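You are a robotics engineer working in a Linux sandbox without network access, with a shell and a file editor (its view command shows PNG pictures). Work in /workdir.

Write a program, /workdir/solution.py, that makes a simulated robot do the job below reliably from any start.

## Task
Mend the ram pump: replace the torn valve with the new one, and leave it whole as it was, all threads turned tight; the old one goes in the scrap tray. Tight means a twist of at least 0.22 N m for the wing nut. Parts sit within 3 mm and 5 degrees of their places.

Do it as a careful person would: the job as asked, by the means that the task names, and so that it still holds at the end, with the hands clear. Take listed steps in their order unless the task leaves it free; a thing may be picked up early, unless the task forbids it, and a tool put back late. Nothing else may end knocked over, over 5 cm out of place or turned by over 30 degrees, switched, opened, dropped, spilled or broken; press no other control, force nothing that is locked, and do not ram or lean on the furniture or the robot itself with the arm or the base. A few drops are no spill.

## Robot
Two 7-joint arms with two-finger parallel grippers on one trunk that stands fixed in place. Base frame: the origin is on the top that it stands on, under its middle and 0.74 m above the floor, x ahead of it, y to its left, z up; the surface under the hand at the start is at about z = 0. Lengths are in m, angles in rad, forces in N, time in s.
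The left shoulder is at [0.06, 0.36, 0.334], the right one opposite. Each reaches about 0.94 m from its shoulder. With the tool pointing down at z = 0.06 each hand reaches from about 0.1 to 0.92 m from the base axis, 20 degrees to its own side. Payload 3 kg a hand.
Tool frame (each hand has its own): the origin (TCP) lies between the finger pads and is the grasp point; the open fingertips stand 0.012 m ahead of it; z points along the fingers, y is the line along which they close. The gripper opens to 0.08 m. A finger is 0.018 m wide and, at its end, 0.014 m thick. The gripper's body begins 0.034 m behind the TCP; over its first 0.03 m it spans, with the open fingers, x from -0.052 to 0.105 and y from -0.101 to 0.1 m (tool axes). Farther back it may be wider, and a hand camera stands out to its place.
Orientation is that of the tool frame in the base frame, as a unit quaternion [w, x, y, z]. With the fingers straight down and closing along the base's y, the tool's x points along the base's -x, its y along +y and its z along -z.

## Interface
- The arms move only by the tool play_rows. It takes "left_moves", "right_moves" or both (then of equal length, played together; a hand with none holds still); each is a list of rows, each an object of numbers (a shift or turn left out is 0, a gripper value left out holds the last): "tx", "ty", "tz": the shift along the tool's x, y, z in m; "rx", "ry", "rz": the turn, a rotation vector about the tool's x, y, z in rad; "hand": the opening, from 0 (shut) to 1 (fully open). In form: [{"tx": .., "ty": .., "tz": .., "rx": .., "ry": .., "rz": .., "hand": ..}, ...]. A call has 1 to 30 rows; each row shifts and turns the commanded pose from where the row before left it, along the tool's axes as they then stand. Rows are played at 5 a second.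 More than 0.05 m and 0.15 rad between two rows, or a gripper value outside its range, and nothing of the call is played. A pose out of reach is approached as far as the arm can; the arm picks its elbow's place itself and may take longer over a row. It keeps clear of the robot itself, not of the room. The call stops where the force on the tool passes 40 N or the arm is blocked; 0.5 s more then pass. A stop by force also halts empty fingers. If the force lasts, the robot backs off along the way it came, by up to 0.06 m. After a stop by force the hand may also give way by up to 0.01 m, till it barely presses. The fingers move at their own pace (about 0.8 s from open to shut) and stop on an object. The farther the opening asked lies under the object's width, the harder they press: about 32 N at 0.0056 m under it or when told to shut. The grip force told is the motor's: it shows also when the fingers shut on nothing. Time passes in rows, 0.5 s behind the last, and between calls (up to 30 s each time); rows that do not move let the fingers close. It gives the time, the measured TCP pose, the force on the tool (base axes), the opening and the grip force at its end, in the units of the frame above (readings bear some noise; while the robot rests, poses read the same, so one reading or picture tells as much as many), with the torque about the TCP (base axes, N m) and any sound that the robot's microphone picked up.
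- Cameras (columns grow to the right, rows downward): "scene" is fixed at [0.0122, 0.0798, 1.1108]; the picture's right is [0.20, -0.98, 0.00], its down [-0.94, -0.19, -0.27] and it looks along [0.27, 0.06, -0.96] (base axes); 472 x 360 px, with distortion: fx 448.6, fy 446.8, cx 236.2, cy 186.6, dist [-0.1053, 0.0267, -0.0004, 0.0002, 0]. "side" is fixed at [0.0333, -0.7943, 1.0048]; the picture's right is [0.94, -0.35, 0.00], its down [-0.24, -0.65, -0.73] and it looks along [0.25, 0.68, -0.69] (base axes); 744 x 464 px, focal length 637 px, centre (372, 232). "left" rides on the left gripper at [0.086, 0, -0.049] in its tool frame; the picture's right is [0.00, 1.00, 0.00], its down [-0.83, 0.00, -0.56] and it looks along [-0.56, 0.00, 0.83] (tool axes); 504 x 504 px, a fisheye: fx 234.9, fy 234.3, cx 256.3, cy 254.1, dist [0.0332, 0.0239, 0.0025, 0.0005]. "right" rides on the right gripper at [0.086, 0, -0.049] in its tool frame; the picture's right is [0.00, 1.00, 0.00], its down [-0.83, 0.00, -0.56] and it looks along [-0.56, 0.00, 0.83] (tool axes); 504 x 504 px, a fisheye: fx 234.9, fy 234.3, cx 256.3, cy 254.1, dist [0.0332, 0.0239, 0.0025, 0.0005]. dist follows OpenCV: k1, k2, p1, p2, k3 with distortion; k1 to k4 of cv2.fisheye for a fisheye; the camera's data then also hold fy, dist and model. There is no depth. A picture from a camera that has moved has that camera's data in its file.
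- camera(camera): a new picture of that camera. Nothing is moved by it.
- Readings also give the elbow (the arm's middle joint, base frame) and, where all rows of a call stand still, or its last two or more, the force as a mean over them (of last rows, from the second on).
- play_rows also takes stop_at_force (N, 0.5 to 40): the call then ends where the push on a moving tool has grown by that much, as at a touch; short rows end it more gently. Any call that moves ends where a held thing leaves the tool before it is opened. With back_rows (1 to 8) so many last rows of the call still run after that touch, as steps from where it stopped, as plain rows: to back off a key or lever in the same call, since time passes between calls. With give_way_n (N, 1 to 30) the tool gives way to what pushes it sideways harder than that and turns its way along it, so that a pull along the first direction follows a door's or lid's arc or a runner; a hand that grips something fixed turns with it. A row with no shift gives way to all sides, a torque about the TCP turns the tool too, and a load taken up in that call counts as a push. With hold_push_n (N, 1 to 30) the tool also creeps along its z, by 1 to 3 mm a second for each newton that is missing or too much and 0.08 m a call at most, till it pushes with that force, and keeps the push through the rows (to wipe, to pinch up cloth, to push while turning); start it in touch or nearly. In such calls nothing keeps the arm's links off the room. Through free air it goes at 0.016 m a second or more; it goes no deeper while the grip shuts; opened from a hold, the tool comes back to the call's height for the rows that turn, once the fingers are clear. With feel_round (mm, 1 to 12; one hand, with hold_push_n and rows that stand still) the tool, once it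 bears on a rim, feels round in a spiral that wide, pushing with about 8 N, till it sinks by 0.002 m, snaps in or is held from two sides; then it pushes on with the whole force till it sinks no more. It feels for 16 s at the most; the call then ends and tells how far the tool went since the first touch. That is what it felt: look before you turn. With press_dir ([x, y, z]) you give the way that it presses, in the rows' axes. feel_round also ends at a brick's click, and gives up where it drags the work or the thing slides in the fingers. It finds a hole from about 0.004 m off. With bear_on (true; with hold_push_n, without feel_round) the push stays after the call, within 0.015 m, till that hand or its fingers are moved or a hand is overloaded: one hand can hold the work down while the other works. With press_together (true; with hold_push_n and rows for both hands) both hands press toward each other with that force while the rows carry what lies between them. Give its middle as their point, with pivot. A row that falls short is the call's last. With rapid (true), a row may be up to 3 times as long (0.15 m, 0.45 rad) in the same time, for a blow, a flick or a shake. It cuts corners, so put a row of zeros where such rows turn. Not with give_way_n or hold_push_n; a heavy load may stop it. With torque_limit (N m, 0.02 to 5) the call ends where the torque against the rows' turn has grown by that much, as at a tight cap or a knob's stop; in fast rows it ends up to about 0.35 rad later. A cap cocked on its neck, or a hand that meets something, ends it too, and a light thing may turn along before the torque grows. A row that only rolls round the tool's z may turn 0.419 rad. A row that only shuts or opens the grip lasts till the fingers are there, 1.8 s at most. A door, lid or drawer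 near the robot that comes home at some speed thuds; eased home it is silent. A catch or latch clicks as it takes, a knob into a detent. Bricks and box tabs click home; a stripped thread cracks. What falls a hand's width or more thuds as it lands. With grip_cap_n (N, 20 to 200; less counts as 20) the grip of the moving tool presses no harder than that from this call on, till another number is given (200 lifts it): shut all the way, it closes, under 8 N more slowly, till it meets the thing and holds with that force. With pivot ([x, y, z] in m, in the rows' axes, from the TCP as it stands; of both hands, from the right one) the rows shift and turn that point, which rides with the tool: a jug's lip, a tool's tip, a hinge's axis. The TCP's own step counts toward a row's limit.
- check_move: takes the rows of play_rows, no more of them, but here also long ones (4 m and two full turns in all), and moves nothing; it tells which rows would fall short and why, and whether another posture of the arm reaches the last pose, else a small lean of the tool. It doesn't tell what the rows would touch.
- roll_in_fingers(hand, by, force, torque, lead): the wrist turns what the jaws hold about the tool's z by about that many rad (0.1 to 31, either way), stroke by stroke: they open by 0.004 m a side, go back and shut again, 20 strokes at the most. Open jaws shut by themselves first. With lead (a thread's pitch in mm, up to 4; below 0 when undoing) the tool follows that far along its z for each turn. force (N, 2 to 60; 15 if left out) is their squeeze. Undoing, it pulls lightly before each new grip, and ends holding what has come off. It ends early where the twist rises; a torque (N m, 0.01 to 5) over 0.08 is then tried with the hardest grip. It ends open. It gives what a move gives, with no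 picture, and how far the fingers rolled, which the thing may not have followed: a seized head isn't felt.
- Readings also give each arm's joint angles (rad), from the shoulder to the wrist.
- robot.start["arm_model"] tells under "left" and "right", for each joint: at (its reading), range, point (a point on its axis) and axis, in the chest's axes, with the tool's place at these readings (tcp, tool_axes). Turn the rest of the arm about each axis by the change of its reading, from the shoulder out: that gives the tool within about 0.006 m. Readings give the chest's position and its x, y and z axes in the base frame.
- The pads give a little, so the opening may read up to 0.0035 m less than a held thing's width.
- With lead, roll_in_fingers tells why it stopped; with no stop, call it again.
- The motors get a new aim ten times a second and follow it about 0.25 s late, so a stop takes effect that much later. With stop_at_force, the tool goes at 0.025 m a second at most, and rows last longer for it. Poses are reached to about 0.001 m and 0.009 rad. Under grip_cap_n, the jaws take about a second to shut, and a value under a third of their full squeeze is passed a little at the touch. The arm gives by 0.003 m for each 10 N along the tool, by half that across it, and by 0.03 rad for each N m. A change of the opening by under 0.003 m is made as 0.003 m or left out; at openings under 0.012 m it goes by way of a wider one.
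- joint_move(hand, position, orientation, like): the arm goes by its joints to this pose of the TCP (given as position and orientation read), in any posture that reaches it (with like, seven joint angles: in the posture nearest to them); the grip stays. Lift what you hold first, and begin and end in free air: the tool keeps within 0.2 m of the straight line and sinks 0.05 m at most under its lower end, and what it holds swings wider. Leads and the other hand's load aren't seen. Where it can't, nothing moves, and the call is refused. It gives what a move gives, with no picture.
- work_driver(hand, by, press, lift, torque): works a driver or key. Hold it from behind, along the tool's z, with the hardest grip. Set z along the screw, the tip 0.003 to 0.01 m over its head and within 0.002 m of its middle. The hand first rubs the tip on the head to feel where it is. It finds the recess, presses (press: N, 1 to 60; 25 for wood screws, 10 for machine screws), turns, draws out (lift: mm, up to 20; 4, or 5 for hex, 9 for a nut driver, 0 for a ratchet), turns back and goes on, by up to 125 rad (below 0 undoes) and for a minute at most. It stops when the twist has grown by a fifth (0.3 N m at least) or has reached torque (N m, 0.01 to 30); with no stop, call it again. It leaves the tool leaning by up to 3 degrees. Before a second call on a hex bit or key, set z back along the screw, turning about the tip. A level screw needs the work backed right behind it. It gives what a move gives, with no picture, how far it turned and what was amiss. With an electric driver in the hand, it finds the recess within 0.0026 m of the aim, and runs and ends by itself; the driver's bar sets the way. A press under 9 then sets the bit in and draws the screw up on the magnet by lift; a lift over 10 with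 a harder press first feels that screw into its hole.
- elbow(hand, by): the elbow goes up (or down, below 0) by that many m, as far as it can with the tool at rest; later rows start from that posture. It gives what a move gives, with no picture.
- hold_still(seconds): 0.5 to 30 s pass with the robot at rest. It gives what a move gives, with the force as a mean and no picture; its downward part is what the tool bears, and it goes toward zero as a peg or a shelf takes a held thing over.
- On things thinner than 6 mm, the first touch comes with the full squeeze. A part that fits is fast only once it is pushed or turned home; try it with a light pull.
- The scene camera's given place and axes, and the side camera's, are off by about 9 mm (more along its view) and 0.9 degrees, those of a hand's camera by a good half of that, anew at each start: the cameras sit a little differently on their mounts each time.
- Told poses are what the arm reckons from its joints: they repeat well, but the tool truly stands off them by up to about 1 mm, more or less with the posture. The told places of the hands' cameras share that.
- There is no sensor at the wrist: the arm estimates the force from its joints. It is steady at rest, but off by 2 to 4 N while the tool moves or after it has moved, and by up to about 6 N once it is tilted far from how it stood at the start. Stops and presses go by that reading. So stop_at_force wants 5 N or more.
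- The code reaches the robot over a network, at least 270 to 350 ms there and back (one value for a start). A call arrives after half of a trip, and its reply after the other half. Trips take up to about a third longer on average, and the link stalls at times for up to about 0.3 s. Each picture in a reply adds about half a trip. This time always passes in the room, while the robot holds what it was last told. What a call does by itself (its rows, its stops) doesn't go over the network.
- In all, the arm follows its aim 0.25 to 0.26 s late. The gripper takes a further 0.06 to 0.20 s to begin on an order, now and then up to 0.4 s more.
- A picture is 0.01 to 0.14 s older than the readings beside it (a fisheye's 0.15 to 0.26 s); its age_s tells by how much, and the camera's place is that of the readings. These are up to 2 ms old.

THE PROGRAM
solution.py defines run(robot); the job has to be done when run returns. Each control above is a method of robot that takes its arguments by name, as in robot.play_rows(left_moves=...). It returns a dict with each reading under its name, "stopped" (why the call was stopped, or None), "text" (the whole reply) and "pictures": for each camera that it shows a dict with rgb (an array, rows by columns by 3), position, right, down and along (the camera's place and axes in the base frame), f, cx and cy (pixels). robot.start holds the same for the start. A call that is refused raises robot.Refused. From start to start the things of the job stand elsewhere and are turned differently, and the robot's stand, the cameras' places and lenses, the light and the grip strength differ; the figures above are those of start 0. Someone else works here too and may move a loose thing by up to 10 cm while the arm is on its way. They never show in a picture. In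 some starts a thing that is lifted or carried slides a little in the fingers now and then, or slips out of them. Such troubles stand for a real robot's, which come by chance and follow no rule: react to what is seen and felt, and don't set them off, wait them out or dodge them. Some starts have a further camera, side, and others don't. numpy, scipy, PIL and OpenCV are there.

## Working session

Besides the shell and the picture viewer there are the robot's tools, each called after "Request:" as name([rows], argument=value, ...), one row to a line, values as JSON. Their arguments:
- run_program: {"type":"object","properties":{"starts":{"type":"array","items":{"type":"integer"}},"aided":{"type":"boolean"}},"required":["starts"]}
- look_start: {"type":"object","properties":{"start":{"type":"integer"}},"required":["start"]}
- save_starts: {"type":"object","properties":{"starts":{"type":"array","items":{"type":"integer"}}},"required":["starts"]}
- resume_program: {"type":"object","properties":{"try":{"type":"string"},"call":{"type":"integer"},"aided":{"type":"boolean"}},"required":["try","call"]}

Start 0 reads:
clock: 0.0
left_position: [0.5035, 0.3806, 0.4266]
left_orientation: [0.001, 0.001, 1.0, 0.0]
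left_force: [0.0, 0.0, 0.0]
left_moment: [0.0, 0.0, 0.0]
left_width: 0.0801
left_grip_force: 0.1
left_joint angles: [-0.012, -0.368, -0.031, 2.213, -0.01, 1.293, -0.038]
left_elbow: [0.0241, 0.3619, 0.6591]
right_position: [0.4074, -0.0487, 0.4623]
right_orientation: [0.0, 0.0, 1.0, 0.0]
right_force: [0.0, 0.0, 0.0]
right_moment: [0.0, 0.0, 0.0]
right_width: 0.0801
right_grip_force: 0.1
right_joint angles: [0.52, -0.304, 0.182, 2.056, 0.056, 1.384, 0.684]
right_elbow: [0.0379, -0.355, 0.6599]
chest position: [0.0, 0.0, 0.3339]
chest axes: [[1.0, -0.0004, 0.0], [0.0004, 1.0, 0.0], [0.0, 0.0, 1.0]]
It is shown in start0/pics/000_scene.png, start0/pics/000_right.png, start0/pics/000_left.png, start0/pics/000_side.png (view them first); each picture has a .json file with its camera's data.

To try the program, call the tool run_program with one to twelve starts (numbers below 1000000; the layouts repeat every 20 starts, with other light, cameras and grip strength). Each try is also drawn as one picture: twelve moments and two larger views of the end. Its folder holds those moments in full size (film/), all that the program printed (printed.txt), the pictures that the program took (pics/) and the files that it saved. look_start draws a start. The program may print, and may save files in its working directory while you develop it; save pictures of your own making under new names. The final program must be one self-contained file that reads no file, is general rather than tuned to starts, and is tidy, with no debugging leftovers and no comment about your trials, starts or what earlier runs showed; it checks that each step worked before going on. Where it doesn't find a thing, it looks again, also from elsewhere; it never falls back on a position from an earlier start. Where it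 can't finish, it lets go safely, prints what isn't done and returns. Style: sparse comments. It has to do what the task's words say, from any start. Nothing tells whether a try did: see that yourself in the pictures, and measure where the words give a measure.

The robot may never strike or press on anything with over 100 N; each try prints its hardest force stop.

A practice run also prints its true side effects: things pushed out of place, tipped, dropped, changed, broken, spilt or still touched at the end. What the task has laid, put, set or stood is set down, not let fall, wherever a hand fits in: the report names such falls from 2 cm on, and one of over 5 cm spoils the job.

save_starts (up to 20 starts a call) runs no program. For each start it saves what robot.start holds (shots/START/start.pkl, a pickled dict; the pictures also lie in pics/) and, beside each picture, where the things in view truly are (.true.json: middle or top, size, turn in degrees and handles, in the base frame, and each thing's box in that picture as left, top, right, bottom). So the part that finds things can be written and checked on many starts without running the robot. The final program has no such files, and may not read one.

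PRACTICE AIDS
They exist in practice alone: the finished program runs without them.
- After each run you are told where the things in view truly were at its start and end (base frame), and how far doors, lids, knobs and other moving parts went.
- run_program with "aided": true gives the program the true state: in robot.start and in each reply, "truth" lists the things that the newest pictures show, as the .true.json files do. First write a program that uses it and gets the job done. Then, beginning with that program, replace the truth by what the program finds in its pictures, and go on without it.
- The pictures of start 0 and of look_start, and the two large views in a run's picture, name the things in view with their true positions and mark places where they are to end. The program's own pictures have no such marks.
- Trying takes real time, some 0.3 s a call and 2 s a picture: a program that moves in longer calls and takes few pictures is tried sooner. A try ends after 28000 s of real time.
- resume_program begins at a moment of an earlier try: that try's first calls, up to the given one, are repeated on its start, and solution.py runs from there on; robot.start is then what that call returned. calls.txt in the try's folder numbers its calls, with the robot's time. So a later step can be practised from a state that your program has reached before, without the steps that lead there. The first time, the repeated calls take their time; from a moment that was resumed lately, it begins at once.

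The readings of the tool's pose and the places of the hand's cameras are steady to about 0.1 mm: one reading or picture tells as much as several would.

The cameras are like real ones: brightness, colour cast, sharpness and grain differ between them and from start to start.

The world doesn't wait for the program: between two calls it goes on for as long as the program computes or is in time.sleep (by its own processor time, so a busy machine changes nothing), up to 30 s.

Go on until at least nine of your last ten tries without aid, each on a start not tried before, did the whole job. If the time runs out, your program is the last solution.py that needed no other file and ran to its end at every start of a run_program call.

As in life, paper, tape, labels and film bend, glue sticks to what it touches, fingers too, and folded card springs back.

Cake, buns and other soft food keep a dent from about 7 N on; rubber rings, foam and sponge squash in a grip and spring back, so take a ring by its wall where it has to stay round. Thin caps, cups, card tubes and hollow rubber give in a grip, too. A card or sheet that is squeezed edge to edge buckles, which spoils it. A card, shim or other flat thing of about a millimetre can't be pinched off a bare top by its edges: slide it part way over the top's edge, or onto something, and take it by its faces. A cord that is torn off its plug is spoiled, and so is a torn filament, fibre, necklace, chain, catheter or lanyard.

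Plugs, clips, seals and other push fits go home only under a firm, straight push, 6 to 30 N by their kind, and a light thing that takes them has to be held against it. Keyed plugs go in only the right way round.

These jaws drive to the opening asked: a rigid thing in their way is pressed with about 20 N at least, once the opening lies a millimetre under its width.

```bash
cd /workdir; ls -laR . | head -50; cat start0/pics/*.json; nproc; free -g; python3 -c "import cv2, scipy, numpy; print(cv2.__version__, scipy.__version__, numpy.__version__)"; pip list 2>/dev/null
```

```text
.:
total 16
drwxr-xr-x  4 agent agent 4096 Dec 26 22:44 .
drwxr-xr-x 22 root  root  4096 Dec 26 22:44 ..
drwxr-xr-x  2 agent agent 4096 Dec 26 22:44 pics
drwxr-xr-x  3 agent agent 4096 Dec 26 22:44 start0

./pics:
total 8
drwxr-xr-x 2 agent agent 4096 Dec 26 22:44 .
drwxr-xr-x 4 agent agent 4096 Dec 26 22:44 ..

./start0:
total 12
drwxr-xr-x 3 agent agent 4096 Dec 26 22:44 .
drwxr-xr-x 4 agent agent 4096 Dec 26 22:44 ..
drwxr-xr-x 2 agent agent 4096 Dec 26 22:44 pics

./start0/pics:
total 1608
drwxr-xr-x 2 agent agent   4096 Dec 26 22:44 .
drwxr-xr-x 3 agent agent   4096 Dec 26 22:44 ..
-rw-r--r-- 1 agent agent    269 Jan  1  1970 000_left.json
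-rw-r--r-- 1 agent agent 386811 Jan  1  1970 000_left.png
-rw-r--r-- 1 agent agent    270 Jan  1  1970 000_right.json
-rw-r--r-- 1 agent agent 371713 Jan  1  1970 000_right.png
-rw-r--r-- 1 agent agent    275 Jan  1  1970 000_scene.json
-rw-r--r-- 1 agent agent 297836 Jan  1  1970 000_scene.png
-rw-r--r-- 1 agent agent    198 Jan  1  1970 000_side.json
-rw-r--r-- 1 agent agent 559468 Jan  1  1970 000_side.png
{"position": [0.4169, 0.3809, 0.4743], "right": [0.0017, 1.0, 0.0003], "down": [0.826, -0.0016, 0.5637], "along": [0.5637, -0.0007, -0.826], "f": 234.9, "cx": 256.3, "cy": 254.1, "fy": 234.3, "dist": [0.0332, 0.0239, 0.0025, 0.0005], "model": "fisheye", "age_s": 0.221}{"position": [0.3211, -0.0487, 0.511], "right": [0.0002, 1.0, 0.0008], "down": [0.8274, -0.0006, 0.5617], "along": [0.5617, 0.0006, -0.8274], "f": 234.9, "cx": 256.3, "cy": 254.1, "fy": 234.3, "dist": [0.0332, 0.0239, 0.0025, 0.0005], "model": "fisheye", "age_s": 0.238}{"position": [0.0122, 0.0798, 1.1108], "right": [0.202, -0.9794, 0.0], "down": [-0.9421, -0.1943, -0.2731], "along": [0.2675, 0.0552, -0.962], "f": 448.6, "cx": 236.2, "cy": 186.6, "fy": 446.8, "dist": [-0.1053, 0.0267, -0.0004, 0.0002, 0], "model": "radial", "age_s": 0.027}{"position": [0.0333, -0.7943, 1.0048], "right": [0.938, -0.3467, 0.0], "down": [-0.2387, -0.6456, -0.7254], "along": [0.2515, 0.6804, -0.6883], "f": 637.4, "cx": 372.0, "cy": 232.0, "age_s": 0.046}2
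               total        used        free      shared  buff/cache   available
Mem:               3           0           3           0           0           3
Swap:              0           0           0
4.12.0 1.16.1 2.3.5
```

View /workdir/start0/pics/000_scene.png

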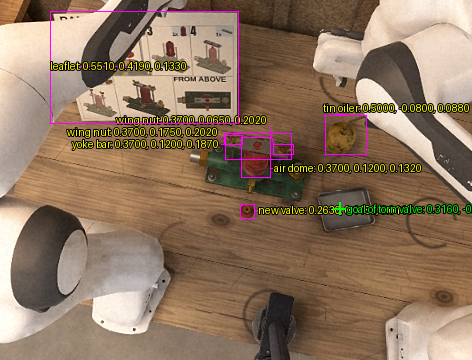

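View /workdir/start0/pics/000_right.png

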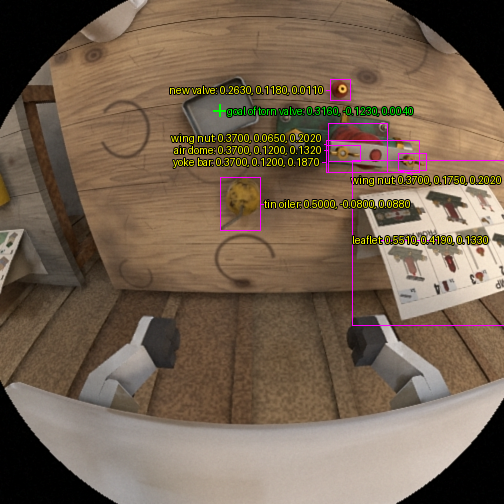

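View /workdir/start0/pics/000_left.png

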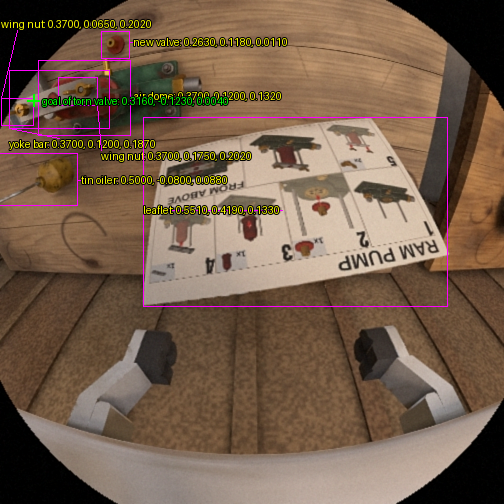

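View /workdir/start0/pics/000_side.png

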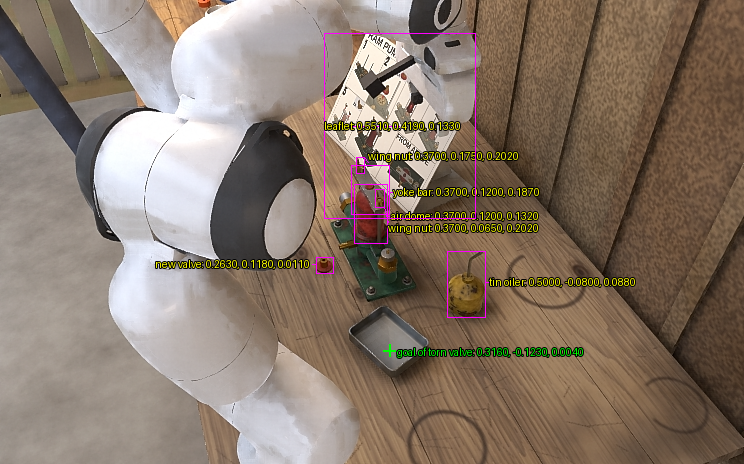

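Request:
save_starts(starts=[0,1,2,3,4,5,6,7,8,9,10,11,12,13,14,15,16,17,18,19])

```text
shots/0: start.pkl, pics/000_scene.true.json, pics/000_right.true.json, pics/000_left.true.json, pics/000_side.true.json
shots/1: start.pkl, pics/000_scene.true.json, pics/000_right.true.json, pics/000_left.true.json, pics/000_side.true.json
shots/2: start.pkl, pics/000_scene.true.json, pics/000_right.true.json, pics/000_left.true.json, pics/000_side.true.json
shots/3: start.pkl, pics/000_scene.true.json, pics/000_right.true.json, pics/000_left.true.json, pics/000_side.true.json
shots/4: start.pkl, pics/000_scene.true.json, pics/000_right.true.json, pics/000_left.true.json, pics/000_side.true.json
shots/5: start.pkl, pics/000_scene.true.json, pics/000_right.true.json, pics/000_left.true.json, pics/000_side.true.json
shots/6: start.pkl, pics/000_scene.true.json, pics/000_right.true.json, pics/000_left.true.json, pics/000_side.true.json
shots/7: start.pkl, pics/000_scene.true.json, pics/000_right.true.json, pics/000_left.true.json, pics/000_side.true.json
shots/8: start.pkl, pics/000_scene.true.json, pics/000_right.true.json, pics/000_left.true.json, pics/000_side.true.json
shots/9: start.pkl, pics/000_scene.true.json, pics/000_right.true.json, pics/000_left.true.json, pics/000_side.true.json
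shots/10: start.pkl, pics/000_scene.true.json, pics/000_right.true.json, pics/000_left.true.json, pics/000_side.true.json
shots/11: start.pkl, pics/000_scene.true.json, pics/000_right.true.json, pics/000_left.true.json, pics/000_side.true.json
shots/12: start.pkl, pics/000_scene.true.json, pics/000_right.true.json, pics/000_left.true.json, pics/000_side.true.json
shots/13: start.pkl, pics/000_scene.true.json, pics/000_right.true.json, pics/000_left.true.json, pics/000_side.true.json
shots/14: start.pkl, pics/000_scene.true.json, pics/000_right.true.json, pics/000_left.true.json, pics/000_side.true.json
shots/15: start.pkl, pics/000_scene.true.json, pics/000_right.true.json, pics/000_left.true.json, pics/000_side.true.json
shots/16: start.pkl, pics/000_scene.true.json, pics/000_right.true.json, pics/000_left.true.json, pics/000_side.true.json
shots/17: start.pkl, pics/000_scene.true.json, pics/000_right.true.json, pics/000_left.true.json, pics/000_side.true.json
shots/18: start.pkl, pics/000_scene.true.json, pics/000_right.true.json, pics/000_left.true.json, pics/000_side.true.json
shots/19: start.pkl, pics/000_scene.true.json, pics/000_right.true.json, pics/000_left.true.json, pics/000_side.true.json
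```

```bash
cd /workdir; ls shots/0 shots/0/pics shots/1/pics; cat shots/0/pics/000_scene.true.json; echo; cat shots/0/pics/000_right.true.json; echo; python3 -c "
import pickle
d=pickle.load(open('shots/0/start.pkl','rb'))
for k,v in d.items():
    if k=='pictures':
        for c,p in v.items(): print(c,{a:(b if a!='rgb' else b.shape) for a,b in p.items()})
    else: print(k,repr(v))
"
```

```text
shots/0:
pics
start.pkl

shots/0/pics:
000_left.json
000_left.png
000_left.true.json
000_right.json
000_right.png
000_right.true.json
000_scene.json
000_scene.png
000_scene.true.json
000_side.json
000_side.png
000_side.true.json

shots/1/pics:
000_left.json
000_left.png
000_left.true.json
000_right.json
000_right.png
000_right.true.json
000_scene.json
000_scene.png
000_scene.true.json
000_side.json
000_side.png
000_side.true.json
{"time_s": 0.0, "things": [{"name": "new valve", "centre": [0.263, 0.118, 0.011], "size": [0.036, 0.036, 0.022], "yaw": -72.0, "tilt": 0, "foot_top_z": [0.0, 0.022], "box": [240, 204, 254, 218]}, {"name": "air dome", "centre": [0.37, 0.12, 0.132], "size": [0.07, 0.07, 0.124], "yaw": -90.0, "tilt": 0, "foot_top_z": [0.07, 0.194], "box": [241, 137, 270, 177]}, {"name": "yoke bar", "centre": [0.37, 0.12, 0.187], "size": [0.14, 0.03, 0.01], "yaw": -90.0, "tilt": 0, "foot_top_z": [0.182, 0.192], "box": [225, 133, 291, 159]}, {"name": "wing nut", "centre": [0.37, 0.175, 0.202], "size": [0.04, 0.017, 0.021], "yaw": -90.0, "tilt": 0, "foot_top_z": [0.192, 0.213], "box": [224, 135, 242, 144]}, {"name": "wing nut", "centre": [0.37, 0.065, 0.202], "size": [0.04, 0.017, 0.021], "yaw": -90.0, "tilt": 0, "foot_top_z": [0.192, 0.213], "box": [273, 144, 293, 154]}, {"name": "ram scrap", "top": [0.316, -0.123, 0.004], "size": [0.12, 0.09], "yaw": -68.0}, {"name": "leaflet",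 "centre": [0.551, 0.419, 0.133], "size": [0.42, 0.193, 0.265], "yaw": -79.0, "tilt": 0, "foot_top_z": [0.0, 0.265], "box": [50, 11, 238, 123]}, {"name": "tin oiler", "centre": [0.5, -0.08, 0.088], "size": [0.072, 0.072, 0.177], "yaw": -86.0, "tilt": 0, "foot_top_z": [0.0, 0.177], "box": [325, 115, 366, 154]}]}
{"time_s": 0.0, "things": [{"name": "new valve", "centre": [0.263, 0.118, 0.011], "size": [0.036, 0.036, 0.022], "yaw": -72.0, "tilt": 0, "foot_top_z": [0.0, 0.022], "box": [330, 79, 350, 100]}, {"name": "air dome", "centre": [0.37, 0.12, 0.132], "size": [0.07, 0.07, 0.124], "yaw": -90.0, "tilt": 0, "foot_top_z": [0.07, 0.194], "box": [328, 123, 387, 172]}, {"name": "yoke bar", "centre": [0.37, 0.12, 0.187], "size": [0.14, 0.03, 0.01], "yaw": -90.0, "tilt": 0, "foot_top_z": [0.182, 0.192], "box": [326, 140, 419, 172]}, {"name": "wing nut", "centre": [0.37, 0.175, 0.202], "size": [0.04, 0.017, 0.021], "yaw": -90.0, "tilt": 0, "foot_top_z": [0.192, 0.213], "box": [398, 153, 426, 170]}, {"name": "wing nut", "centre": [0.37, 0.065, 0.202], "size": [0.04, 0.017, 0.021], "yaw": -90.0, "tilt": 0, "foot_top_z": [0.192, 0.213], "box": [328, 145, 360, 161]}, {"name": "ram scrap", "top": [0.316, -0.123, 0.004], "size": [0.12, 0.09], "yaw": -68.0}, {"name": "leaflet", "centre": [0.551, 0.419, 0.133], "size": [0.42, 0.193, 0.265], "yaw": -79.0, "tilt": 0, "foot_top_z": [0.0, 0.265], "box": [352, 160, 537, 325]}, {"name": "tin oiler", "centre": [0.5, -0.08, 0.088], "size": [0.072, 0.072, 0.177], "yaw": -86.0, "tilt": 0, "foot_top_z": [0.0, 0.177], "box": [220, 177, 260, 230]}]}
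stopped None
text 'clock: 0.0\nleft_position: [0.5035, 0.3806, 0.4266]\nleft_orientation: [0.001, 0.001, 1.0, 0.0]\nleft_force: [0.0, 0.0, 0.0]\nleft_moment: [0.0, 0.0, 0.0]\nleft_width: 0.0801\nleft_grip_force: 0.1\nleft_joint angles: [-0.012, -0.368, -0.031, 2.213, -0.01, 1.293, -0.038]\nleft_elbow: [0.0241, 0.3619, 0.6591]\nright_position: [0.4074, -0.0487, 0.4623]\nright_orientation: [0.0, 0.0, 1.0, 0.0]\nright_force: [0.0, 0.0, 0.0]\nright_moment: [0.0, 0.0, 0.0]\nright_width: 0.0801\nright_grip_force: 0.1\nright_joint angles: [0.52, -0.304, 0.182, 2.056, 0.056, 1.384, 0.684]\nright_elbow: [0.0379, -0.355, 0.6599]\nchest position: [0.0, 0.0, 0.3339]\nchest axes: [[1.0, -0.0004, 0.0], [0.0004, 1.0, 0.0], [0.0, 0.0, 1.0]]'
clock 0.0
left_position [0.5035, 0.3806, 0.4266]
left_orientation [0.001, 0.001, 1.0, 0.0]
left_force [0.0, 0.0, 0.0]
left_moment [0.0, 0.0, 0.0]
left_width 0.0801
left_grip_force 0.1
left_joint angles [-0.012, -0.368, -0.031, 2.213, -0.01, 1.293, -0.038]
left_elbow [0.0241, 0.3619, 0.6591]
right_position [0.4074, -0.0487, 0.4623]
right_orientation [0.0, 0.0, 1.0, 0.0]
right_force [0.0, 0.0, 0.0]
right_moment [0.0, 0.0, 0.0]
right_width 0.0801
right_grip_force 0.1
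right_joint angles [0.52, -0.304, 0.182, 2.056, 0.056, 1.384, 0.684]
right_elbow [0.0379, -0.355, 0.6599]
chest position [0.0, 0.0, 0.3339]
chest axes [[1.0, -0.0004, 0.0], [0.0004, 1.0, 0.0], [0.0, 0.0, 1.0]]
scene {'position': array([0.0122, 0.0798, 1.1108]), 'right': array([ 0.202 , -0.9794,  0.    ]), 'down': array([-0.9421, -0.1943, -0.2731]), 'along': array([ 0.2675,  0.0552, -0.962 ]), 'f': 448.6, 'cx': 236.2, 'cy': 186.6, 'fy': 446.8, 'dist': array([-0.1053,  0.0267, -0.0004,  0.0002,  0.    ]), 'model': 'radial', 'age_s': 0.027, 'rgb': (360, 472, 3)}
right {'position': array([ 0.3211, -0.0487,  0.511 ]), 'right': array([2.e-04, 1.e+00, 8.e-04]), 'down': array([ 8.274e-01, -6.000e-04,  5.617e-01]), 'along': array([ 5.617e-01,  6.000e-04, -8.274e-01]), 'f': 234.9, 'cx': 256.3, 'cy': 254.1, 'fy': 234.3, 'dist': array([0.0332, 0.0239, 0.0025, 0.0005]), 'model': 'fisheye', 'age_s': 0.238, 'rgb': (504, 504, 3)}
left {'position': array([0.4169, 0.3809, 0.4743]), 'right': array([1.7e-03, 1.0e+00, 3.0e-04]), 'down': array([ 0.826 , -0.0016,  0.5637]), 'along': array([ 5.637e-01, -7.000e-04, -8.260e-01]), 'f': 234.9, 'cx': 256.3, 'cy': 254.1, 'fy': 234.3, 'dist': array([0.0332, 0.0239, 0.0025, 0.0005]), 'model': 'fisheye', 'age_s': 0.221, 'rgb': (504, 504, 3)}
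side {'position': array([ 0.0333, -0.7943,  1.0048]), 'right': array([ 0.938 , -0.3467,  0.    ]), 'down': array([-0.2387, -0.6456, -0.7254]), 'along': array([ 0.2515,  0.6804, -0.6883]), 'f': 637.4, 'cx': 372.0, 'cy': 232.0, 'age_s': 0.046, 'rgb': (464, 744, 3)}
arm_model {'left': {'at': [-0.01152, -0.36739, -0.03054, 2.2136, -0.01065, 1.29329, -0.03892], 'range': [[-2.86234, 2.86234], [-1.72788, 1.72788], [-2.86234, 2.86234], [0.10472, 3.03687], [-2.86234, 2.86234], [-0.57596, 3.12414], [-3.64774, 2.07694]], 'point': [[0.06, 0.36, 0.0], [0.06, 0.36, 0.0], [-0.0535, 0.3587, 0.2949], [0.0234, 0.3621, 0.3246], [0.4151, 0.3775, 0.2995], [0.4151, 0.3775, 0.2995], [0.5032, 0.3807, 0.1927]], 'axis': [[0.0, 0.0, -1.0], [-0.0115, 0.9999, 0.0], [0.3592, 0.0041, -0.9332], [-0.04, 0.9991, -0.011], [-0.9616, -0.0355, 0.272], [-0.0371, 0.9993, -0.0007], [-0.0021, 0.0006, 1.0]], 'slides': [False, False, False, False, False, False, False], 'tcp': [0.5034, 0.3807, 0.0927], 'tool_axes': [[-1.0, 0.0019, -0.0021], [0.0019, 1.0, -0.0006], [0.0021, -0.0006, -1.0]]}, 'right': {'at': [0.51958, -0.30316, 0.18204, 2.0567, 0.05515, 1.38387, 0.68365], 'range': [[-2.86234, 2.86234], [-1.72788, 1.72788], [-2.86234, 2.86234], [0.10472, 3.03687], [-2.86234, 2.86234], [-0.57596, 3.12414], [-3.64774, 2.07694]], 'point': [[0.06, -0.36, 0.0], [0.06, -0.36, 0.0], [-0.0219, -0.4068, 0.3016], [0.0379, -0.3554, 0.3258], [0.3395, -0.104, 0.3353], [0.3395, -0.104, 0.3353], [0.4078, -0.0485, 0.2283]], 'axis': [[0.0, 0.0, 1.0], [-0.4965, 0.868, 0.0], [-0.2591, -0.1482, 0.9544], [-0.6383, 0.7679, -0.0541], [0.762, 0.6203, -0.1861], [-0.6313, 0.7755, 0.0001], [-0.0003, -0.0001, -1.0]], 'slides': [False, False, False, False, False, False, False], 'tcp': [0.4077, -0.0485, 0.1283], 'tool_axes': [[-1.0, 0.0005, 0.0003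], [0.0005, 1.0, -0.0001], [-0.0003, -0.0001, -1.0]]}}
```

```bash
cd /workdir; cat > tab.py <<'E'
import json,glob,pickle
for s in range(20):
    th={}
    for f in glob.glob(f'shots/{s}/pics/*.true.json'):
        for t in json.load(open(f))['things']:
            k=(t['name'],tuple(t.get('centre',t.get('top'))))
            th[k]=t
    d=pickle.load(open(f'shots/{s}/start.pkl','rb'))
    print('==',s,list(d['pictures']),d['left_position'],d['right_position'],d['chest position'],d['chest axes'][0], d['pictures']['scene']['position'])
    for k,t in sorted(th.items()):
        print('   ',k,t['size'],t['yaw'],t.get('foot_top_z'))
E
python3 tab.py
python3 - <<'E'
import cv2,numpy as np
ims=[cv2.imread(f'/workdir/shots/{s}/pics/000_scene.png') for s in range(20)]
print([i.shape for i in ims])
for k in range(2):
    rows=[np.hstack([cv2.resize(i,(472,360)) for i in ims[k*12+r*4:k*12+r*4+4]]) for r in range(3) if ims[k*12+r*4:k*12+r*4+4]]
    cv2.imwrite(f'/workdir/m{k}.png',np.vstack(rows))
E
```

```text
== 0 ['scene', 'right', 'left', 'side'] [0.5035, 0.3806, 0.4266] [0.4074, -0.0487, 0.4623] [0.0, 0.0, 0.3339] [1.0, -0.0004, 0.0] [0.0122 0.0798 1.1108]
    ('air dome', (0.37, 0.12, 0.132)) [0.07, 0.07, 0.124] -90.0 [0.07, 0.194]
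    ('leaflet', (0.551, 0.419, 0.133)) [0.42, 0.193, 0.265] -79.0 [0.0, 0.265]
    ('new valve', (0.263, 0.118, 0.011)) [0.036, 0.036, 0.022] -72.0 [0.0, 0.022]
    ('ram scrap', (0.316, -0.123, 0.004)) [0.12, 0.09] -68.0 None
    ('tin oiler', (0.5, -0.08, 0.088)) [0.072, 0.072, 0.177] -86.0 [0.0, 0.177]
    ('wing nut', (0.37, 0.065, 0.202)) [0.04, 0.017, 0.021] -90.0 [0.192, 0.213]
    ('wing nut', (0.37, 0.175, 0.202)) [0.04, 0.017, 0.021] -90.0 [0.192, 0.213]
    ('yoke bar', (0.37, 0.12, 0.187)) [0.14, 0.03, 0.01] -90.0 [0.182, 0.192]
== 1 ['scene', 'right', 'left', 'side'] [0.5242, 0.2916, 0.4363] [0.5527, -0.1956, 0.4321] [-0.0, 0.0001, 0.334] [1.0, 0.0, 0.0] [0.0217 0.0195 1.2122]
    ('air dome', (0.37, 0.07, 0.132)) [0.07, 0.07, 0.124] -90.0 [0.07, 0.194]
    ('leaflet', (0.611, 0.37, 0.133)) [0.42, 0.193, 0.265] -105.0 [0.0, 0.265]
    ('new valve', (0.264, -0.103, 0.011)) [0.036, 0.036, 0.022] 59.0 [0.0, 0.022]
    ('ram scrap', (0.405, -0.276, 0.004)) [0.12, 0.09] -103.0 None
    ('tin oiler', (0.5, -0.13, 0.088)) [0.072, 0.072, 0.177] -86.0 [0.0, 0.177]
    ('wing nut', (0.37, 0.015, 0.202)) [0.04, 0.017, 0.021] -90.0 [0.192, 0.213]
    ('wing nut', (0.37, 0.125, 0.202)) [0.04, 0.017, 0.021] -90.0 [0.192, 0.213]
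    ('yoke bar', (0.37, 0.07, 0.187)) [0.14, 0.03, 0.01] -90.0 [0.182, 0.192]
== 2 ['scene', 'right', 'left', 'side'] [0.5936, 0.2823, 0.3975] [0.5233, -0.1891, 0.4749] [0.0, -0.0, 0.3341] [1.0, -0.0004, 0.0] [-0.0762  0.1808  1.0968]
    ('air dome', (0.37, 0.07, 0.132)) [0.07, 0.07, 0.124] -90.0 [0.07, 0.194]
    ('leaflet', (0.653, 0.259, 0.133)) [0.42, 0.193, 0.265] -100.0 [0.0, 0.265]
    ('new valve', (0.217, -0.065, 0.011)) [0.036, 0.036, 0.022] 17.0 [0.0, 0.022]
    ('ram scrap', (0.359, -0.141, 0.004)) [0.12, 0.09] 174.0 None
    ('tin oiler', (0.5, -0.13, 0.088)) [0.072, 0.072, 0.177] -86.0 [0.0, 0.177]
    ('wing nut', (0.37, 0.015, 0.202)) [0.04, 0.017, 0.021] -90.0 [0.192, 0.213]
    ('wing nut', (0.37, 0.125, 0.202)) [0.04, 0.017, 0.021] -90.0 [0.192, 0.213]
    ('yoke bar', (0.37, 0.07, 0.187)) [0.14, 0.03, 0.01] -90.0 [0.182, 0.192]
== 3 ['scene', 'right', 'left', 'side'] [0.4356, 0.4576, 0.4008] [0.4847, 0.0267, 0.498] [-0.0, -0.0, 0.3341] [1.0, -0.0004, 0.0] [-0.106   0.0652  1.0851]
    ('air dome', (0.32, 0.17, 0.132)) [0.07, 0.07, 0.124] -90.0 [0.07, 0.194]
    ('leaflet', (0.505, 0.364, 0.133)) [0.42, 0.193, 0.265] -86.0 [0.0, 0.265]
    ('new valve', (0.142, 0.106, 0.011)) [0.036, 0.036, 0.022] 94.0 [0.0, 0.022]
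    ('ram scrap', (0.26, -0.091, 0.004)) [0.12, 0.09] -62.0 None
    ('wing nut', (0.32, 0.115, 0.202)) [0.04, 0.017, 0.021] -90.0 [0.192, 0.213]
    ('wing nut', (0.32, 0.225, 0.202)) [0.04, 0.017, 0.021] -90.0 [0.192, 0.213]
    ('yoke bar', (0.32, 0.17, 0.187)) [0.14, 0.03, 0.01] -90.0 [0.182, 0.192]
== 4 ['scene', 'right', 'left', 'side'] [0.5648, 0.3186, 0.4251] [0.5597, -0.097, 0.3953] [-0.0001, -0.0, 0.3338] [1.0, 0.0, 0.0] [-0.1134  0.0991  1.1572]
    ('air dome', (0.32, 0.07, 0.132)) [0.07, 0.07, 0.124] -90.0 [0.07, 0.194]
    ('leaflet', (0.607, 0.356, 0.133)) [0.42, 0.193, 0.265] -96.0 [0.0, 0.265]
    ('new valve', (0.206, 0.055, 0.011)) [0.036, 0.036, 0.022] -102.0 [0.0, 0.022]
    ('ram scrap', (0.116, -0.146, 0.004)) [0.12, 0.09] -34.0 None
    ('tin oiler', (0.45, -0.13, 0.088)) [0.072, 0.072, 0.177] -86.0 [0.0, 0.177]
    ('wing nut', (0.32, 0.015, 0.202)) [0.04, 0.017, 0.021] -90.0 [0.192, 0.213]
    ('wing nut', (0.32, 0.125, 0.202)) [0.04, 0.017, 0.021] -90.0 [0.192, 0.213]
    ('yoke bar', (0.32, 0.07, 0.187)) [0.14, 0.03, 0.01] -90.0 [0.182, 0.192]
== 5 ['scene', 'right', 'left', 'side'] [0.5886, 0.1518, 0.4542] [0.449, -0.2866, 0.4319] [0.0, -0.0001, 0.3339] [1.0, -0.0004, 0.0] [ 0.0263 -0.0731  1.1197]
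    ('air dome', (0.32, 0.02, 0.132)) [0.07, 0.07, 0.124] -90.0 [0.07, 0.194]
    ('leaflet', (0.623, 0.212, 0.133)) [0.42, 0.193, 0.265] -88.0 [0.0, 0.265]
    ('new valve', (0.215, -0.079, 0.011)) [0.036, 0.036, 0.022] -25.0 [0.0, 0.022]
    ('ram scrap', (0.249, -0.242, 0.004)) [0.12, 0.09] -114.0 None
    ('tin oiler', (0.45, -0.18, 0.088)) [0.072, 0.072, 0.177] -86.0 [0.0, 0.177]
    ('wing nut', (0.32, -0.035, 0.202)) [0.04, 0.017, 0.021] -90.0 [0.192, 0.213]
    ('wing nut', (0.32, 0.075, 0.202)) [0.04, 0.017, 0.021] -90.0 [0.192, 0.213]
    ('yoke bar', (0.32, 0.02, 0.187)) [0.14, 0.03, 0.01] -90.0 [0.182, 0.192]
== 6 ['scene', 'right', 'left', 'side'] [0.4697, 0.2133, 0.4369] [0.5439, -0.1246, 0.4271] [-0.0, 0.0, 0.334] [1.0, 0.0, 0.0] [ 0.0493 -0.0283  1.2101]
    ('air dome', (0.37, 0.12, 0.132)) [0.07, 0.07, 0.124] -90.0 [0.07, 0.194]
    ('new valve', (0.285, -0.195, 0.011)) [0.036, 0.036, 0.022] -20.0 [0.0, 0.022]
    ('ram scrap', (0.431, -0.223, 0.004)) [0.12, 0.09] -118.0 None
    ('scrap tray', (0.431, -0.223, 0.014)) [0.13, 0.1, 0.028] -118.0 [0.0, 0.028]
    ('tin oiler', (0.5, -0.08, 0.088)) [0.072, 0.072, 0.177] -86.0 [0.0, 0.177]
    ('wing nut', (0.37, 0.065, 0.202)) [0.04, 0.017, 0.021] -90.0 [0.192, 0.213]
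    ('wing nut', (0.37, 0.175, 0.202)) [0.04, 0.017, 0.021] -90.0 [0.192, 0.213]
    ('yoke bar', (0.37, 0.12, 0.187)) [0.14, 0.03, 0.01] -90.0 [0.182, 0.192]
== 7 ['scene', 'right', 'left', 'side'] [0.3636, 0.3727, 0.4494] [0.4786, 0.0785, 0.4543] [0.0, -0.0001, 0.334] [1.0, -0.0004, 0.0] [-0.1391  0.1169  1.1349]
    ('air dome', (0.27, 0.22, 0.132)) [0.07, 0.07, 0.124] -90.0 [0.07, 0.194]
    ('leaflet', (0.49, 0.451, 0.133)) [0.42, 0.193, 0.265] -104.0 [0.0, 0.265]
    ('new valve', (0.2, -0.044, 0.011)) [0.036, 0.036, 0.022] 165.0 [0.0, 0.022]
    ('ram scrap', (0.354, -0.147, 0.004)) [0.12, 0.09] -68.0 None
    ('tin oiler', (0.4, 0.02, 0.088)) [0.072, 0.072, 0.177] -86.0 [0.0, 0.177]
    ('wing nut', (0.27, 0.165, 0.202)) [0.04, 0.017, 0.021] -90.0 [0.192, 0.213]
    ('wing nut', (0.27, 0.275, 0.202)) [0.04, 0.017, 0.021] -90.0 [0.192, 0.213]
    ('yoke bar', (0.27, 0.22, 0.187)) [0.14, 0.03, 0.01] -90.0 [0.182, 0.192]
== 8 ['scene', 'right', 'left', 'side'] [0.5599, 0.3501, 0.4111] [0.4831, -0.0454, 0.4309] [0.0, -0.0002, 0.3342] [1.0, 0.0, 0.0] [0.097  0.1013 1.1735]
    ('air dome', (0.37, 0.12, 0.132)) [0.07, 0.07, 0.124] -90.0 [0.07, 0.194]
    ('leaflet', (0.62, 0.287, 0.133)) [0.42, 0.193, 0.265] -99.0 [0.0, 0.265]
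    ('new valve', (0.241, 0.016, 0.011)) [0.036, 0.036, 0.022] -52.0 [0.0, 0.022]
    ('ram scrap', (0.127, -0.091, 0.004)) [0.12, 0.09] -11.0 None
    ('tin oiler', (0.5, -0.08, 0.088)) [0.072, 0.072, 0.177] -86.0 [0.0, 0.177]
    ('wing nut', (0.37, 0.065, 0.202)) [0.04, 0.017, 0.021] -90.0 [0.192, 0.213]
    ('wing nut', (0.37, 0.175, 0.202)) [0.04, 0.017, 0.021] -90.0 [0.192, 0.213]
    ('yoke bar', (0.37, 0.12, 0.187)) [0.14, 0.03, 0.01] -90.0 [0.182, 0.192]
== 9 ['scene', 'right', 'left', 'side'] [0.5223, 0.3146, 0.4751] [0.5735, -0.3607, 0.39] [0.0001, 0.0001, 0.3343] [1.0, 0.0, 0.0] [0.3764 0.1308 1.2691]
    ('air dome', (0.27, 0.07, 0.132)) [0.07, 0.07, 0.124] -90.0 [0.07, 0.194]
    ('leaflet', (0.454, 0.436, 0.133)) [0.42, 0.193, 0.265] -93.0 [0.0, 0.265]
    ('new valve', (0.401, -0.044, 0.011)) [0.036, 0.036, 0.022] -125.0 [0.0, 0.022]
    ('ram scrap', (0.2, -0.259, 0.004)) [0.12, 0.09] -121.0 None
    ('wing nut', (0.27, 0.015, 0.202)) [0.04, 0.017, 0.021] -90.0 [0.192, 0.213]
    ('wing nut', (0.27, 0.125, 0.202)) [0.04, 0.017, 0.021] -90.0 [0.192, 0.213]
    ('yoke bar', (0.27, 0.07, 0.187)) [0.14, 0.03, 0.01] -90.0 [0.182, 0.192]
== 10 ['scene', 'right', 'left', 'side'] [0.4411, 0.3845, 0.394] [0.407, -0.0527, 0.4678] [0.0, -0.0, 0.3342] [1.0, -0.0004, 0.0] [-0.1461  0.1601  1.1116]
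    ('air dome', (0.27, 0.12, 0.132)) [0.07, 0.07, 0.124] -90.0 [0.07, 0.194]
    ('leaflet', (0.472, 0.393, 0.133)) [0.42, 0.193, 0.265] -78.0 [0.0, 0.265]
    ('new valve', (0.107, 0.118, 0.011)) [0.036, 0.036, 0.022] -169.0 [0.0, 0.022]
    ('ram scrap', (0.262, -0.15, 0.004)) [0.12, 0.09] -61.0 None
    ('tin oiler', (0.4, -0.08, 0.088)) [0.072, 0.072, 0.177] -86.0 [0.0, 0.177]
    ('wing nut', (0.27, 0.065, 0.202)) [0.04, 0.017, 0.021] -90.0 [0.192, 0.213]
    ('wing nut', (0.27, 0.175, 0.202)) [0.04, 0.017, 0.021] -90.0 [0.192, 0.213]
    ('yoke bar', (0.27, 0.12, 0.187)) [0.14, 0.03, 0.01] -90.0 [0.182, 0.192]
== 11 ['scene', 'right', 'left', 'side'] [0.4162, 0.5456, 0.4596] [0.4818, 0.056, 0.3944] [-0.0001, -0.0001, 0.334] [1.0, -0.0004, 0.0] [-0.0483  0.1231  1.1268]
    ('air dome', (0.37, 0.17, 0.132)) [0.07, 0.07, 0.124] -90.0 [0.07, 0.194]
    ('leaflet', (0.597, 0.481, 0.133)) [0.42, 0.193, 0.265] -96.0 [0.0, 0.265]
    ('new valve', (0.474, 0.162, 0.011)) [0.036, 0.036, 0.022] 88.0 [0.0, 0.022]
    ('ram scrap', (0.118, 0.106, 0.004)) [0.12, 0.09] 74.0 None
    ('tin oiler', (0.5, -0.03, 0.088)) [0.072, 0.072, 0.177] -86.0 [0.0, 0.177]
    ('wing nut', (0.37, 0.115, 0.202)) [0.04, 0.017, 0.021] -90.0 [0.192, 0.213]
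    ('wing nut', (0.37, 0.225, 0.202)) [0.04, 0.017, 0.021] -90.0 [0.192, 0.213]
    ('yoke bar', (0.37, 0.17, 0.187)) [0.14, 0.03, 0.01] -90.0 [0.182, 0.192]
== 12 ['scene', 'right', 'left', 'side'] [0.524, 0.2901, 0.4341] [0.4694, -0.1217, 0.4841] [-0.0001, -0.0001, 0.3339] [1.0, -0.0004, 0.0] [-0.0203  0.1314  1.0995]
    ('air dome', (0.32, 0.07, 0.132)) [0.07, 0.07, 0.124] -90.0 [0.07, 0.194]
    ('leaflet', (0.5, 0.339, 0.133)) [0.42, 0.193, 0.265] -86.0 [0.0, 0.265]
    ('new valve', (0.363, -0.119, 0.011)) [0.036, 0.036, 0.022] -154.0 [0.0, 0.022]
    ('ram scrap', (0.176, 0.053, 0.004)) [0.12, 0.09] 3.0 None
    ('wing nut', (0.32, 0.015, 0.202)) [0.04, 0.017, 0.021] -90.0 [0.192, 0.213]
    ('wing nut', (0.32, 0.125, 0.202)) [0.04, 0.017, 0.021] -90.0 [0.192, 0.213]
    ('yoke bar', (0.32, 0.07, 0.187)) [0.14, 0.03, 0.01] -90.0 [0.182, 0.192]
== 13 ['scene', 'right', 'left', 'side'] [0.5441, 0.3159, 0.3915] [0.5262, -0.1164, 0.4385] [0.0, 0.0, 0.334] [1.0, 0.0, 0.0] [-0.2498 -0.0713  1.5045]
    ('air dome', (0.27, 0.12, 0.132)) [0.07, 0.07, 0.124] -90.0 [0.07, 0.194]
    ('leaflet', (0.482, 0.517, 0.133)) [0.42, 0.193, 0.265] -106.0 [0.0, 0.265]
    ('new valve', (0.132, -0.074, 0.011)) [0.036, 0.036, 0.022] 72.0 [0.0, 0.022]
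    ('ram scrap', (0.307, -0.225, 0.004)) [0.12, 0.09] -97.0 None
    ('tin oiler', (0.4, -0.08, 0.088)) [0.072, 0.072, 0.177] -86.0 [0.0, 0.177]
    ('wing nut', (0.27, 0.065, 0.202)) [0.04, 0.017, 0.021] -90.0 [0.192, 0.213]
    ('wing nut', (0.27, 0.175, 0.202)) [0.04, 0.017, 0.021] -90.0 [0.192, 0.213]
    ('yoke bar', (0.27, 0.12, 0.187)) [0.14, 0.03, 0.01] -90.0 [0.182, 0.192]
== 14 ['scene', 'right', 'left', 'side'] [0.5018, 0.4587, 0.3884] [0.4848, -0.012, 0.4165] [-0.0, 0.0001, 0.334] [1.0, -0.0004, 0.0] [0.1886 0.1385 1.1814]
    ('air dome', (0.32, 0.17, 0.132)) [0.07, 0.07, 0.124] -90.0 [0.07, 0.194]
    ('leaflet', (0.536, 0.391, 0.133)) [0.42, 0.193, 0.265] -101.0 [0.0, 0.265]
    ('new valve', (0.338, -0.036, 0.011)) [0.036, 0.036, 0.022] -54.0 [0.0, 0.022]
    ('ram scrap', (0.422, -0.184, 0.004)) [0.12, 0.09] -63.0 None
    ('scrap tray', (0.422, -0.184, 0.014)) [0.13, 0.1, 0.028] -63.0 [0.0, 0.028]
    ('tin oiler', (0.45, -0.03, 0.088)) [0.072, 0.072, 0.177] -86.0 [0.0, 0.177]
    ('wing nut', (0.32, 0.115, 0.202)) [0.04, 0.017, 0.021] -90.0 [0.192, 0.213]
    ('wing nut', (0.32, 0.225, 0.202)) [0.04, 0.017, 0.021] -90.0 [0.192, 0.213]
    ('yoke bar', (0.32, 0.17, 0.187)) [0.14, 0.03, 0.01] -90.0 [0.182, 0.192]
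== 15 ['scene', 'right', 'left', 'side'] [0.5217, 0.407, 0.4692] [0.4063, -0.0578, 0.472] [-0.0, 0.0001, 0.3339] [1.0, -0.0004, 0.0] [0.0064 0.2149 1.208 ]
    ('air dome', (0.37, 0.17, 0.132)) [0.07, 0.07, 0.124] -90.0 [0.07, 0.194]
    ('leaflet', (0.582, 0.529, 0.133)) [0.42, 0.193, 0.265] -93.0 [0.0, 0.265]
    ('new valve', (0.308, -0.049, 0.011)) [0.036, 0.036, 0.022] 90.0 [0.0, 0.022]
    ('ram scrap', (0.446, -0.199, 0.004)) [0.12, 0.09] -95.0 None
    ('wing nut', (0.37, 0.115, 0.202)) [0.04, 0.017, 0.021] -90.0 [0.192, 0.213]
    ('wing nut', (0.37, 0.225, 0.202)) [0.04, 0.017, 0.021] -90.0 [0.192, 0.213]
    ('yoke bar', (0.37, 0.17, 0.187)) [0.14, 0.03, 0.01] -90.0 [0.182, 0.192]
== 16 ['scene', 'right', 'left', 'side'] [0.5222, 0.2685, 0.4761] [0.5863, -0.1381, 0.4677] [0.0002, 0.0001, 0.3339] [1.0, 0.0, 0.0] [0.1347 0.065  1.2701]
    ('air dome', (0.37, 0.12, 0.132)) [0.07, 0.07, 0.124] -90.0 [0.07, 0.194]
    ('new valve', (0.256, -0.068, 0.011)) [0.036, 0.036, 0.022] 100.0 [0.0, 0.022]
    ('ram scrap', (0.491, -0.227, 0.004)) [0.12, 0.09] -80.0 None
    ('tin oiler', (0.5, -0.08, 0.088)) [0.072, 0.072, 0.177] -86.0 [0.0, 0.177]
    ('wing nut', (0.37, 0.065, 0.202)) [0.04, 0.017, 0.021] -90.0 [0.192, 0.213]
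    ('wing nut', (0.37, 0.175, 0.202)) [0.04, 0.017, 0.021] -90.0 [0.192, 0.213]
    ('yoke bar', (0.37, 0.12, 0.187)) [0.14, 0.03, 0.01] -90.0 [0.182, 0.192]
== 17 ['scene', 'right', 'left', 'side'] [0.5067, 0.4715, 0.4321] [0.484, -0.0234, 0.4643] [-0.0, 0.0, 0.334] [1.0, -0.0004, 0.0] [-0.0019  0.069   1.2353]
    ('air dome', (0.32, 0.17, 0.132)) [0.07, 0.07, 0.124] -90.0 [0.07, 0.194]
    ('leaflet', (0.621, 0.415, 0.133)) [0.42, 0.193, 0.265] -91.0 [0.0, 0.265]
    ('new valve', (0.146, 0.092, 0.011)) [0.036, 0.036, 0.022] 77.0 [0.0, 0.022]
    ('ram scrap', (0.37, -0.208, 0.004)) [0.12, 0.09] -75.0 None
    ('tin oiler', (0.45, -0.03, 0.088)) [0.072, 0.072, 0.177] -86.0 [0.0, 0.177]
    ('wing nut', (0.32, 0.115, 0.202)) [0.04, 0.017, 0.021] -90.0 [0.192, 0.213]
    ('wing nut', (0.32, 0.225, 0.202)) [0.04, 0.017, 0.021] -90.0 [0.192, 0.213]
    ('yoke bar', (0.32, 0.17, 0.187)) [0.14, 0.03, 0.01] -90.0 [0.182, 0.192]
== 18 ['scene', 'right', 'left', 'side'] [0.3957, 0.3961, 0.4036] [0.4843, 0.0266, 0.464] [-0.0001, 0.0001, 0.334] [1.0, -0.0004, 0.0] [ 0.0991 -0.0468  1.1369]
    ('air dome', (0.32, 0.17, 0.132)) [0.07, 0.07, 0.124] -90.0 [0.07, 0.194]
    ('leaflet', (0.554, 0.346, 0.133)) [0.42, 0.193, 0.265] -70.0 [0.0, 0.265]
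    ('new valve', (0.164, 0.152, 0.011)) [0.036, 0.036, 0.022] 171.0 [0.0, 0.022]
    ('ram scrap', (0.303, -0.187, 0.004)) [0.12, 0.09] -83.0 None
    ('tin oiler', (0.45, -0.03, 0.088)) [0.072, 0.072, 0.177] -86.0 [0.0, 0.177]
    ('wing nut', (0.32, 0.115, 0.202)) [0.04, 0.017, 0.021] -90.0 [0.192, 0.213]
    ('wing nut', (0.32, 0.225, 0.202)) [0.04, 0.017, 0.021] -90.0 [0.192, 0.213]
    ('yoke bar', (0.32, 0.17, 0.187)) [0.14, 0.03, 0.01] -90.0 [0.182, 0.192]
== 19 ['scene', 'right', 'left', 'side'] [0.554, 0.4241, 0.4873] [0.4089, -0.0366, 0.4687] [0.0001, 0.0001, 0.334] [1.0, -0.0004, 0.0] [-0.0786  0.1289  1.1164]
    ('air dome', (0.32, 0.12, 0.132)) [0.07, 0.07, 0.124] -90.0 [0.07, 0.194]
    ('leaflet', (0.573, 0.349, 0.133)) [0.42, 0.193, 0.265] -80.0 [0.0, 0.265]
    ('new valve', (0.21, 0.111, 0.011)) [0.036, 0.036, 0.022] -129.0 [0.0, 0.022]
    ('ram scrap', (0.288, -0.176, 0.004)) [0.12, 0.09] -61.0 None
    ('tin oiler', (0.45, -0.08, 0.088)) [0.072, 0.072, 0.177] -86.0 [0.0, 0.177]
    ('wing nut', (0.32, 0.065, 0.202)) [0.04, 0.017, 0.021] -90.0 [0.192, 0.213]
    ('wing nut', (0.32, 0.175, 0.202)) [0.04, 0.017, 0.021] -90.0 [0.192, 0.213]
    ('yoke bar', (0.32, 0.12, 0.187)) [0.14, 0.03, 0.01] -90.0 [0.182, 0.192]
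[(360, 472, 3), (360, 472, 3), (360, 472, 3), (360, 472, 3), (360, 472, 3), (360, 472, 3), (360, 472, 3), (360, 472, 3), (360, 472, 3), (360, 472, 3), (360, 472, 3), (360, 472, 3), (360, 472, 3), (360, 472, 3), (360, 472, 3), (360, 472, 3), (360, 472, 3), (360, 472, 3), (360, 472, 3), (360, 472, 3)]
```

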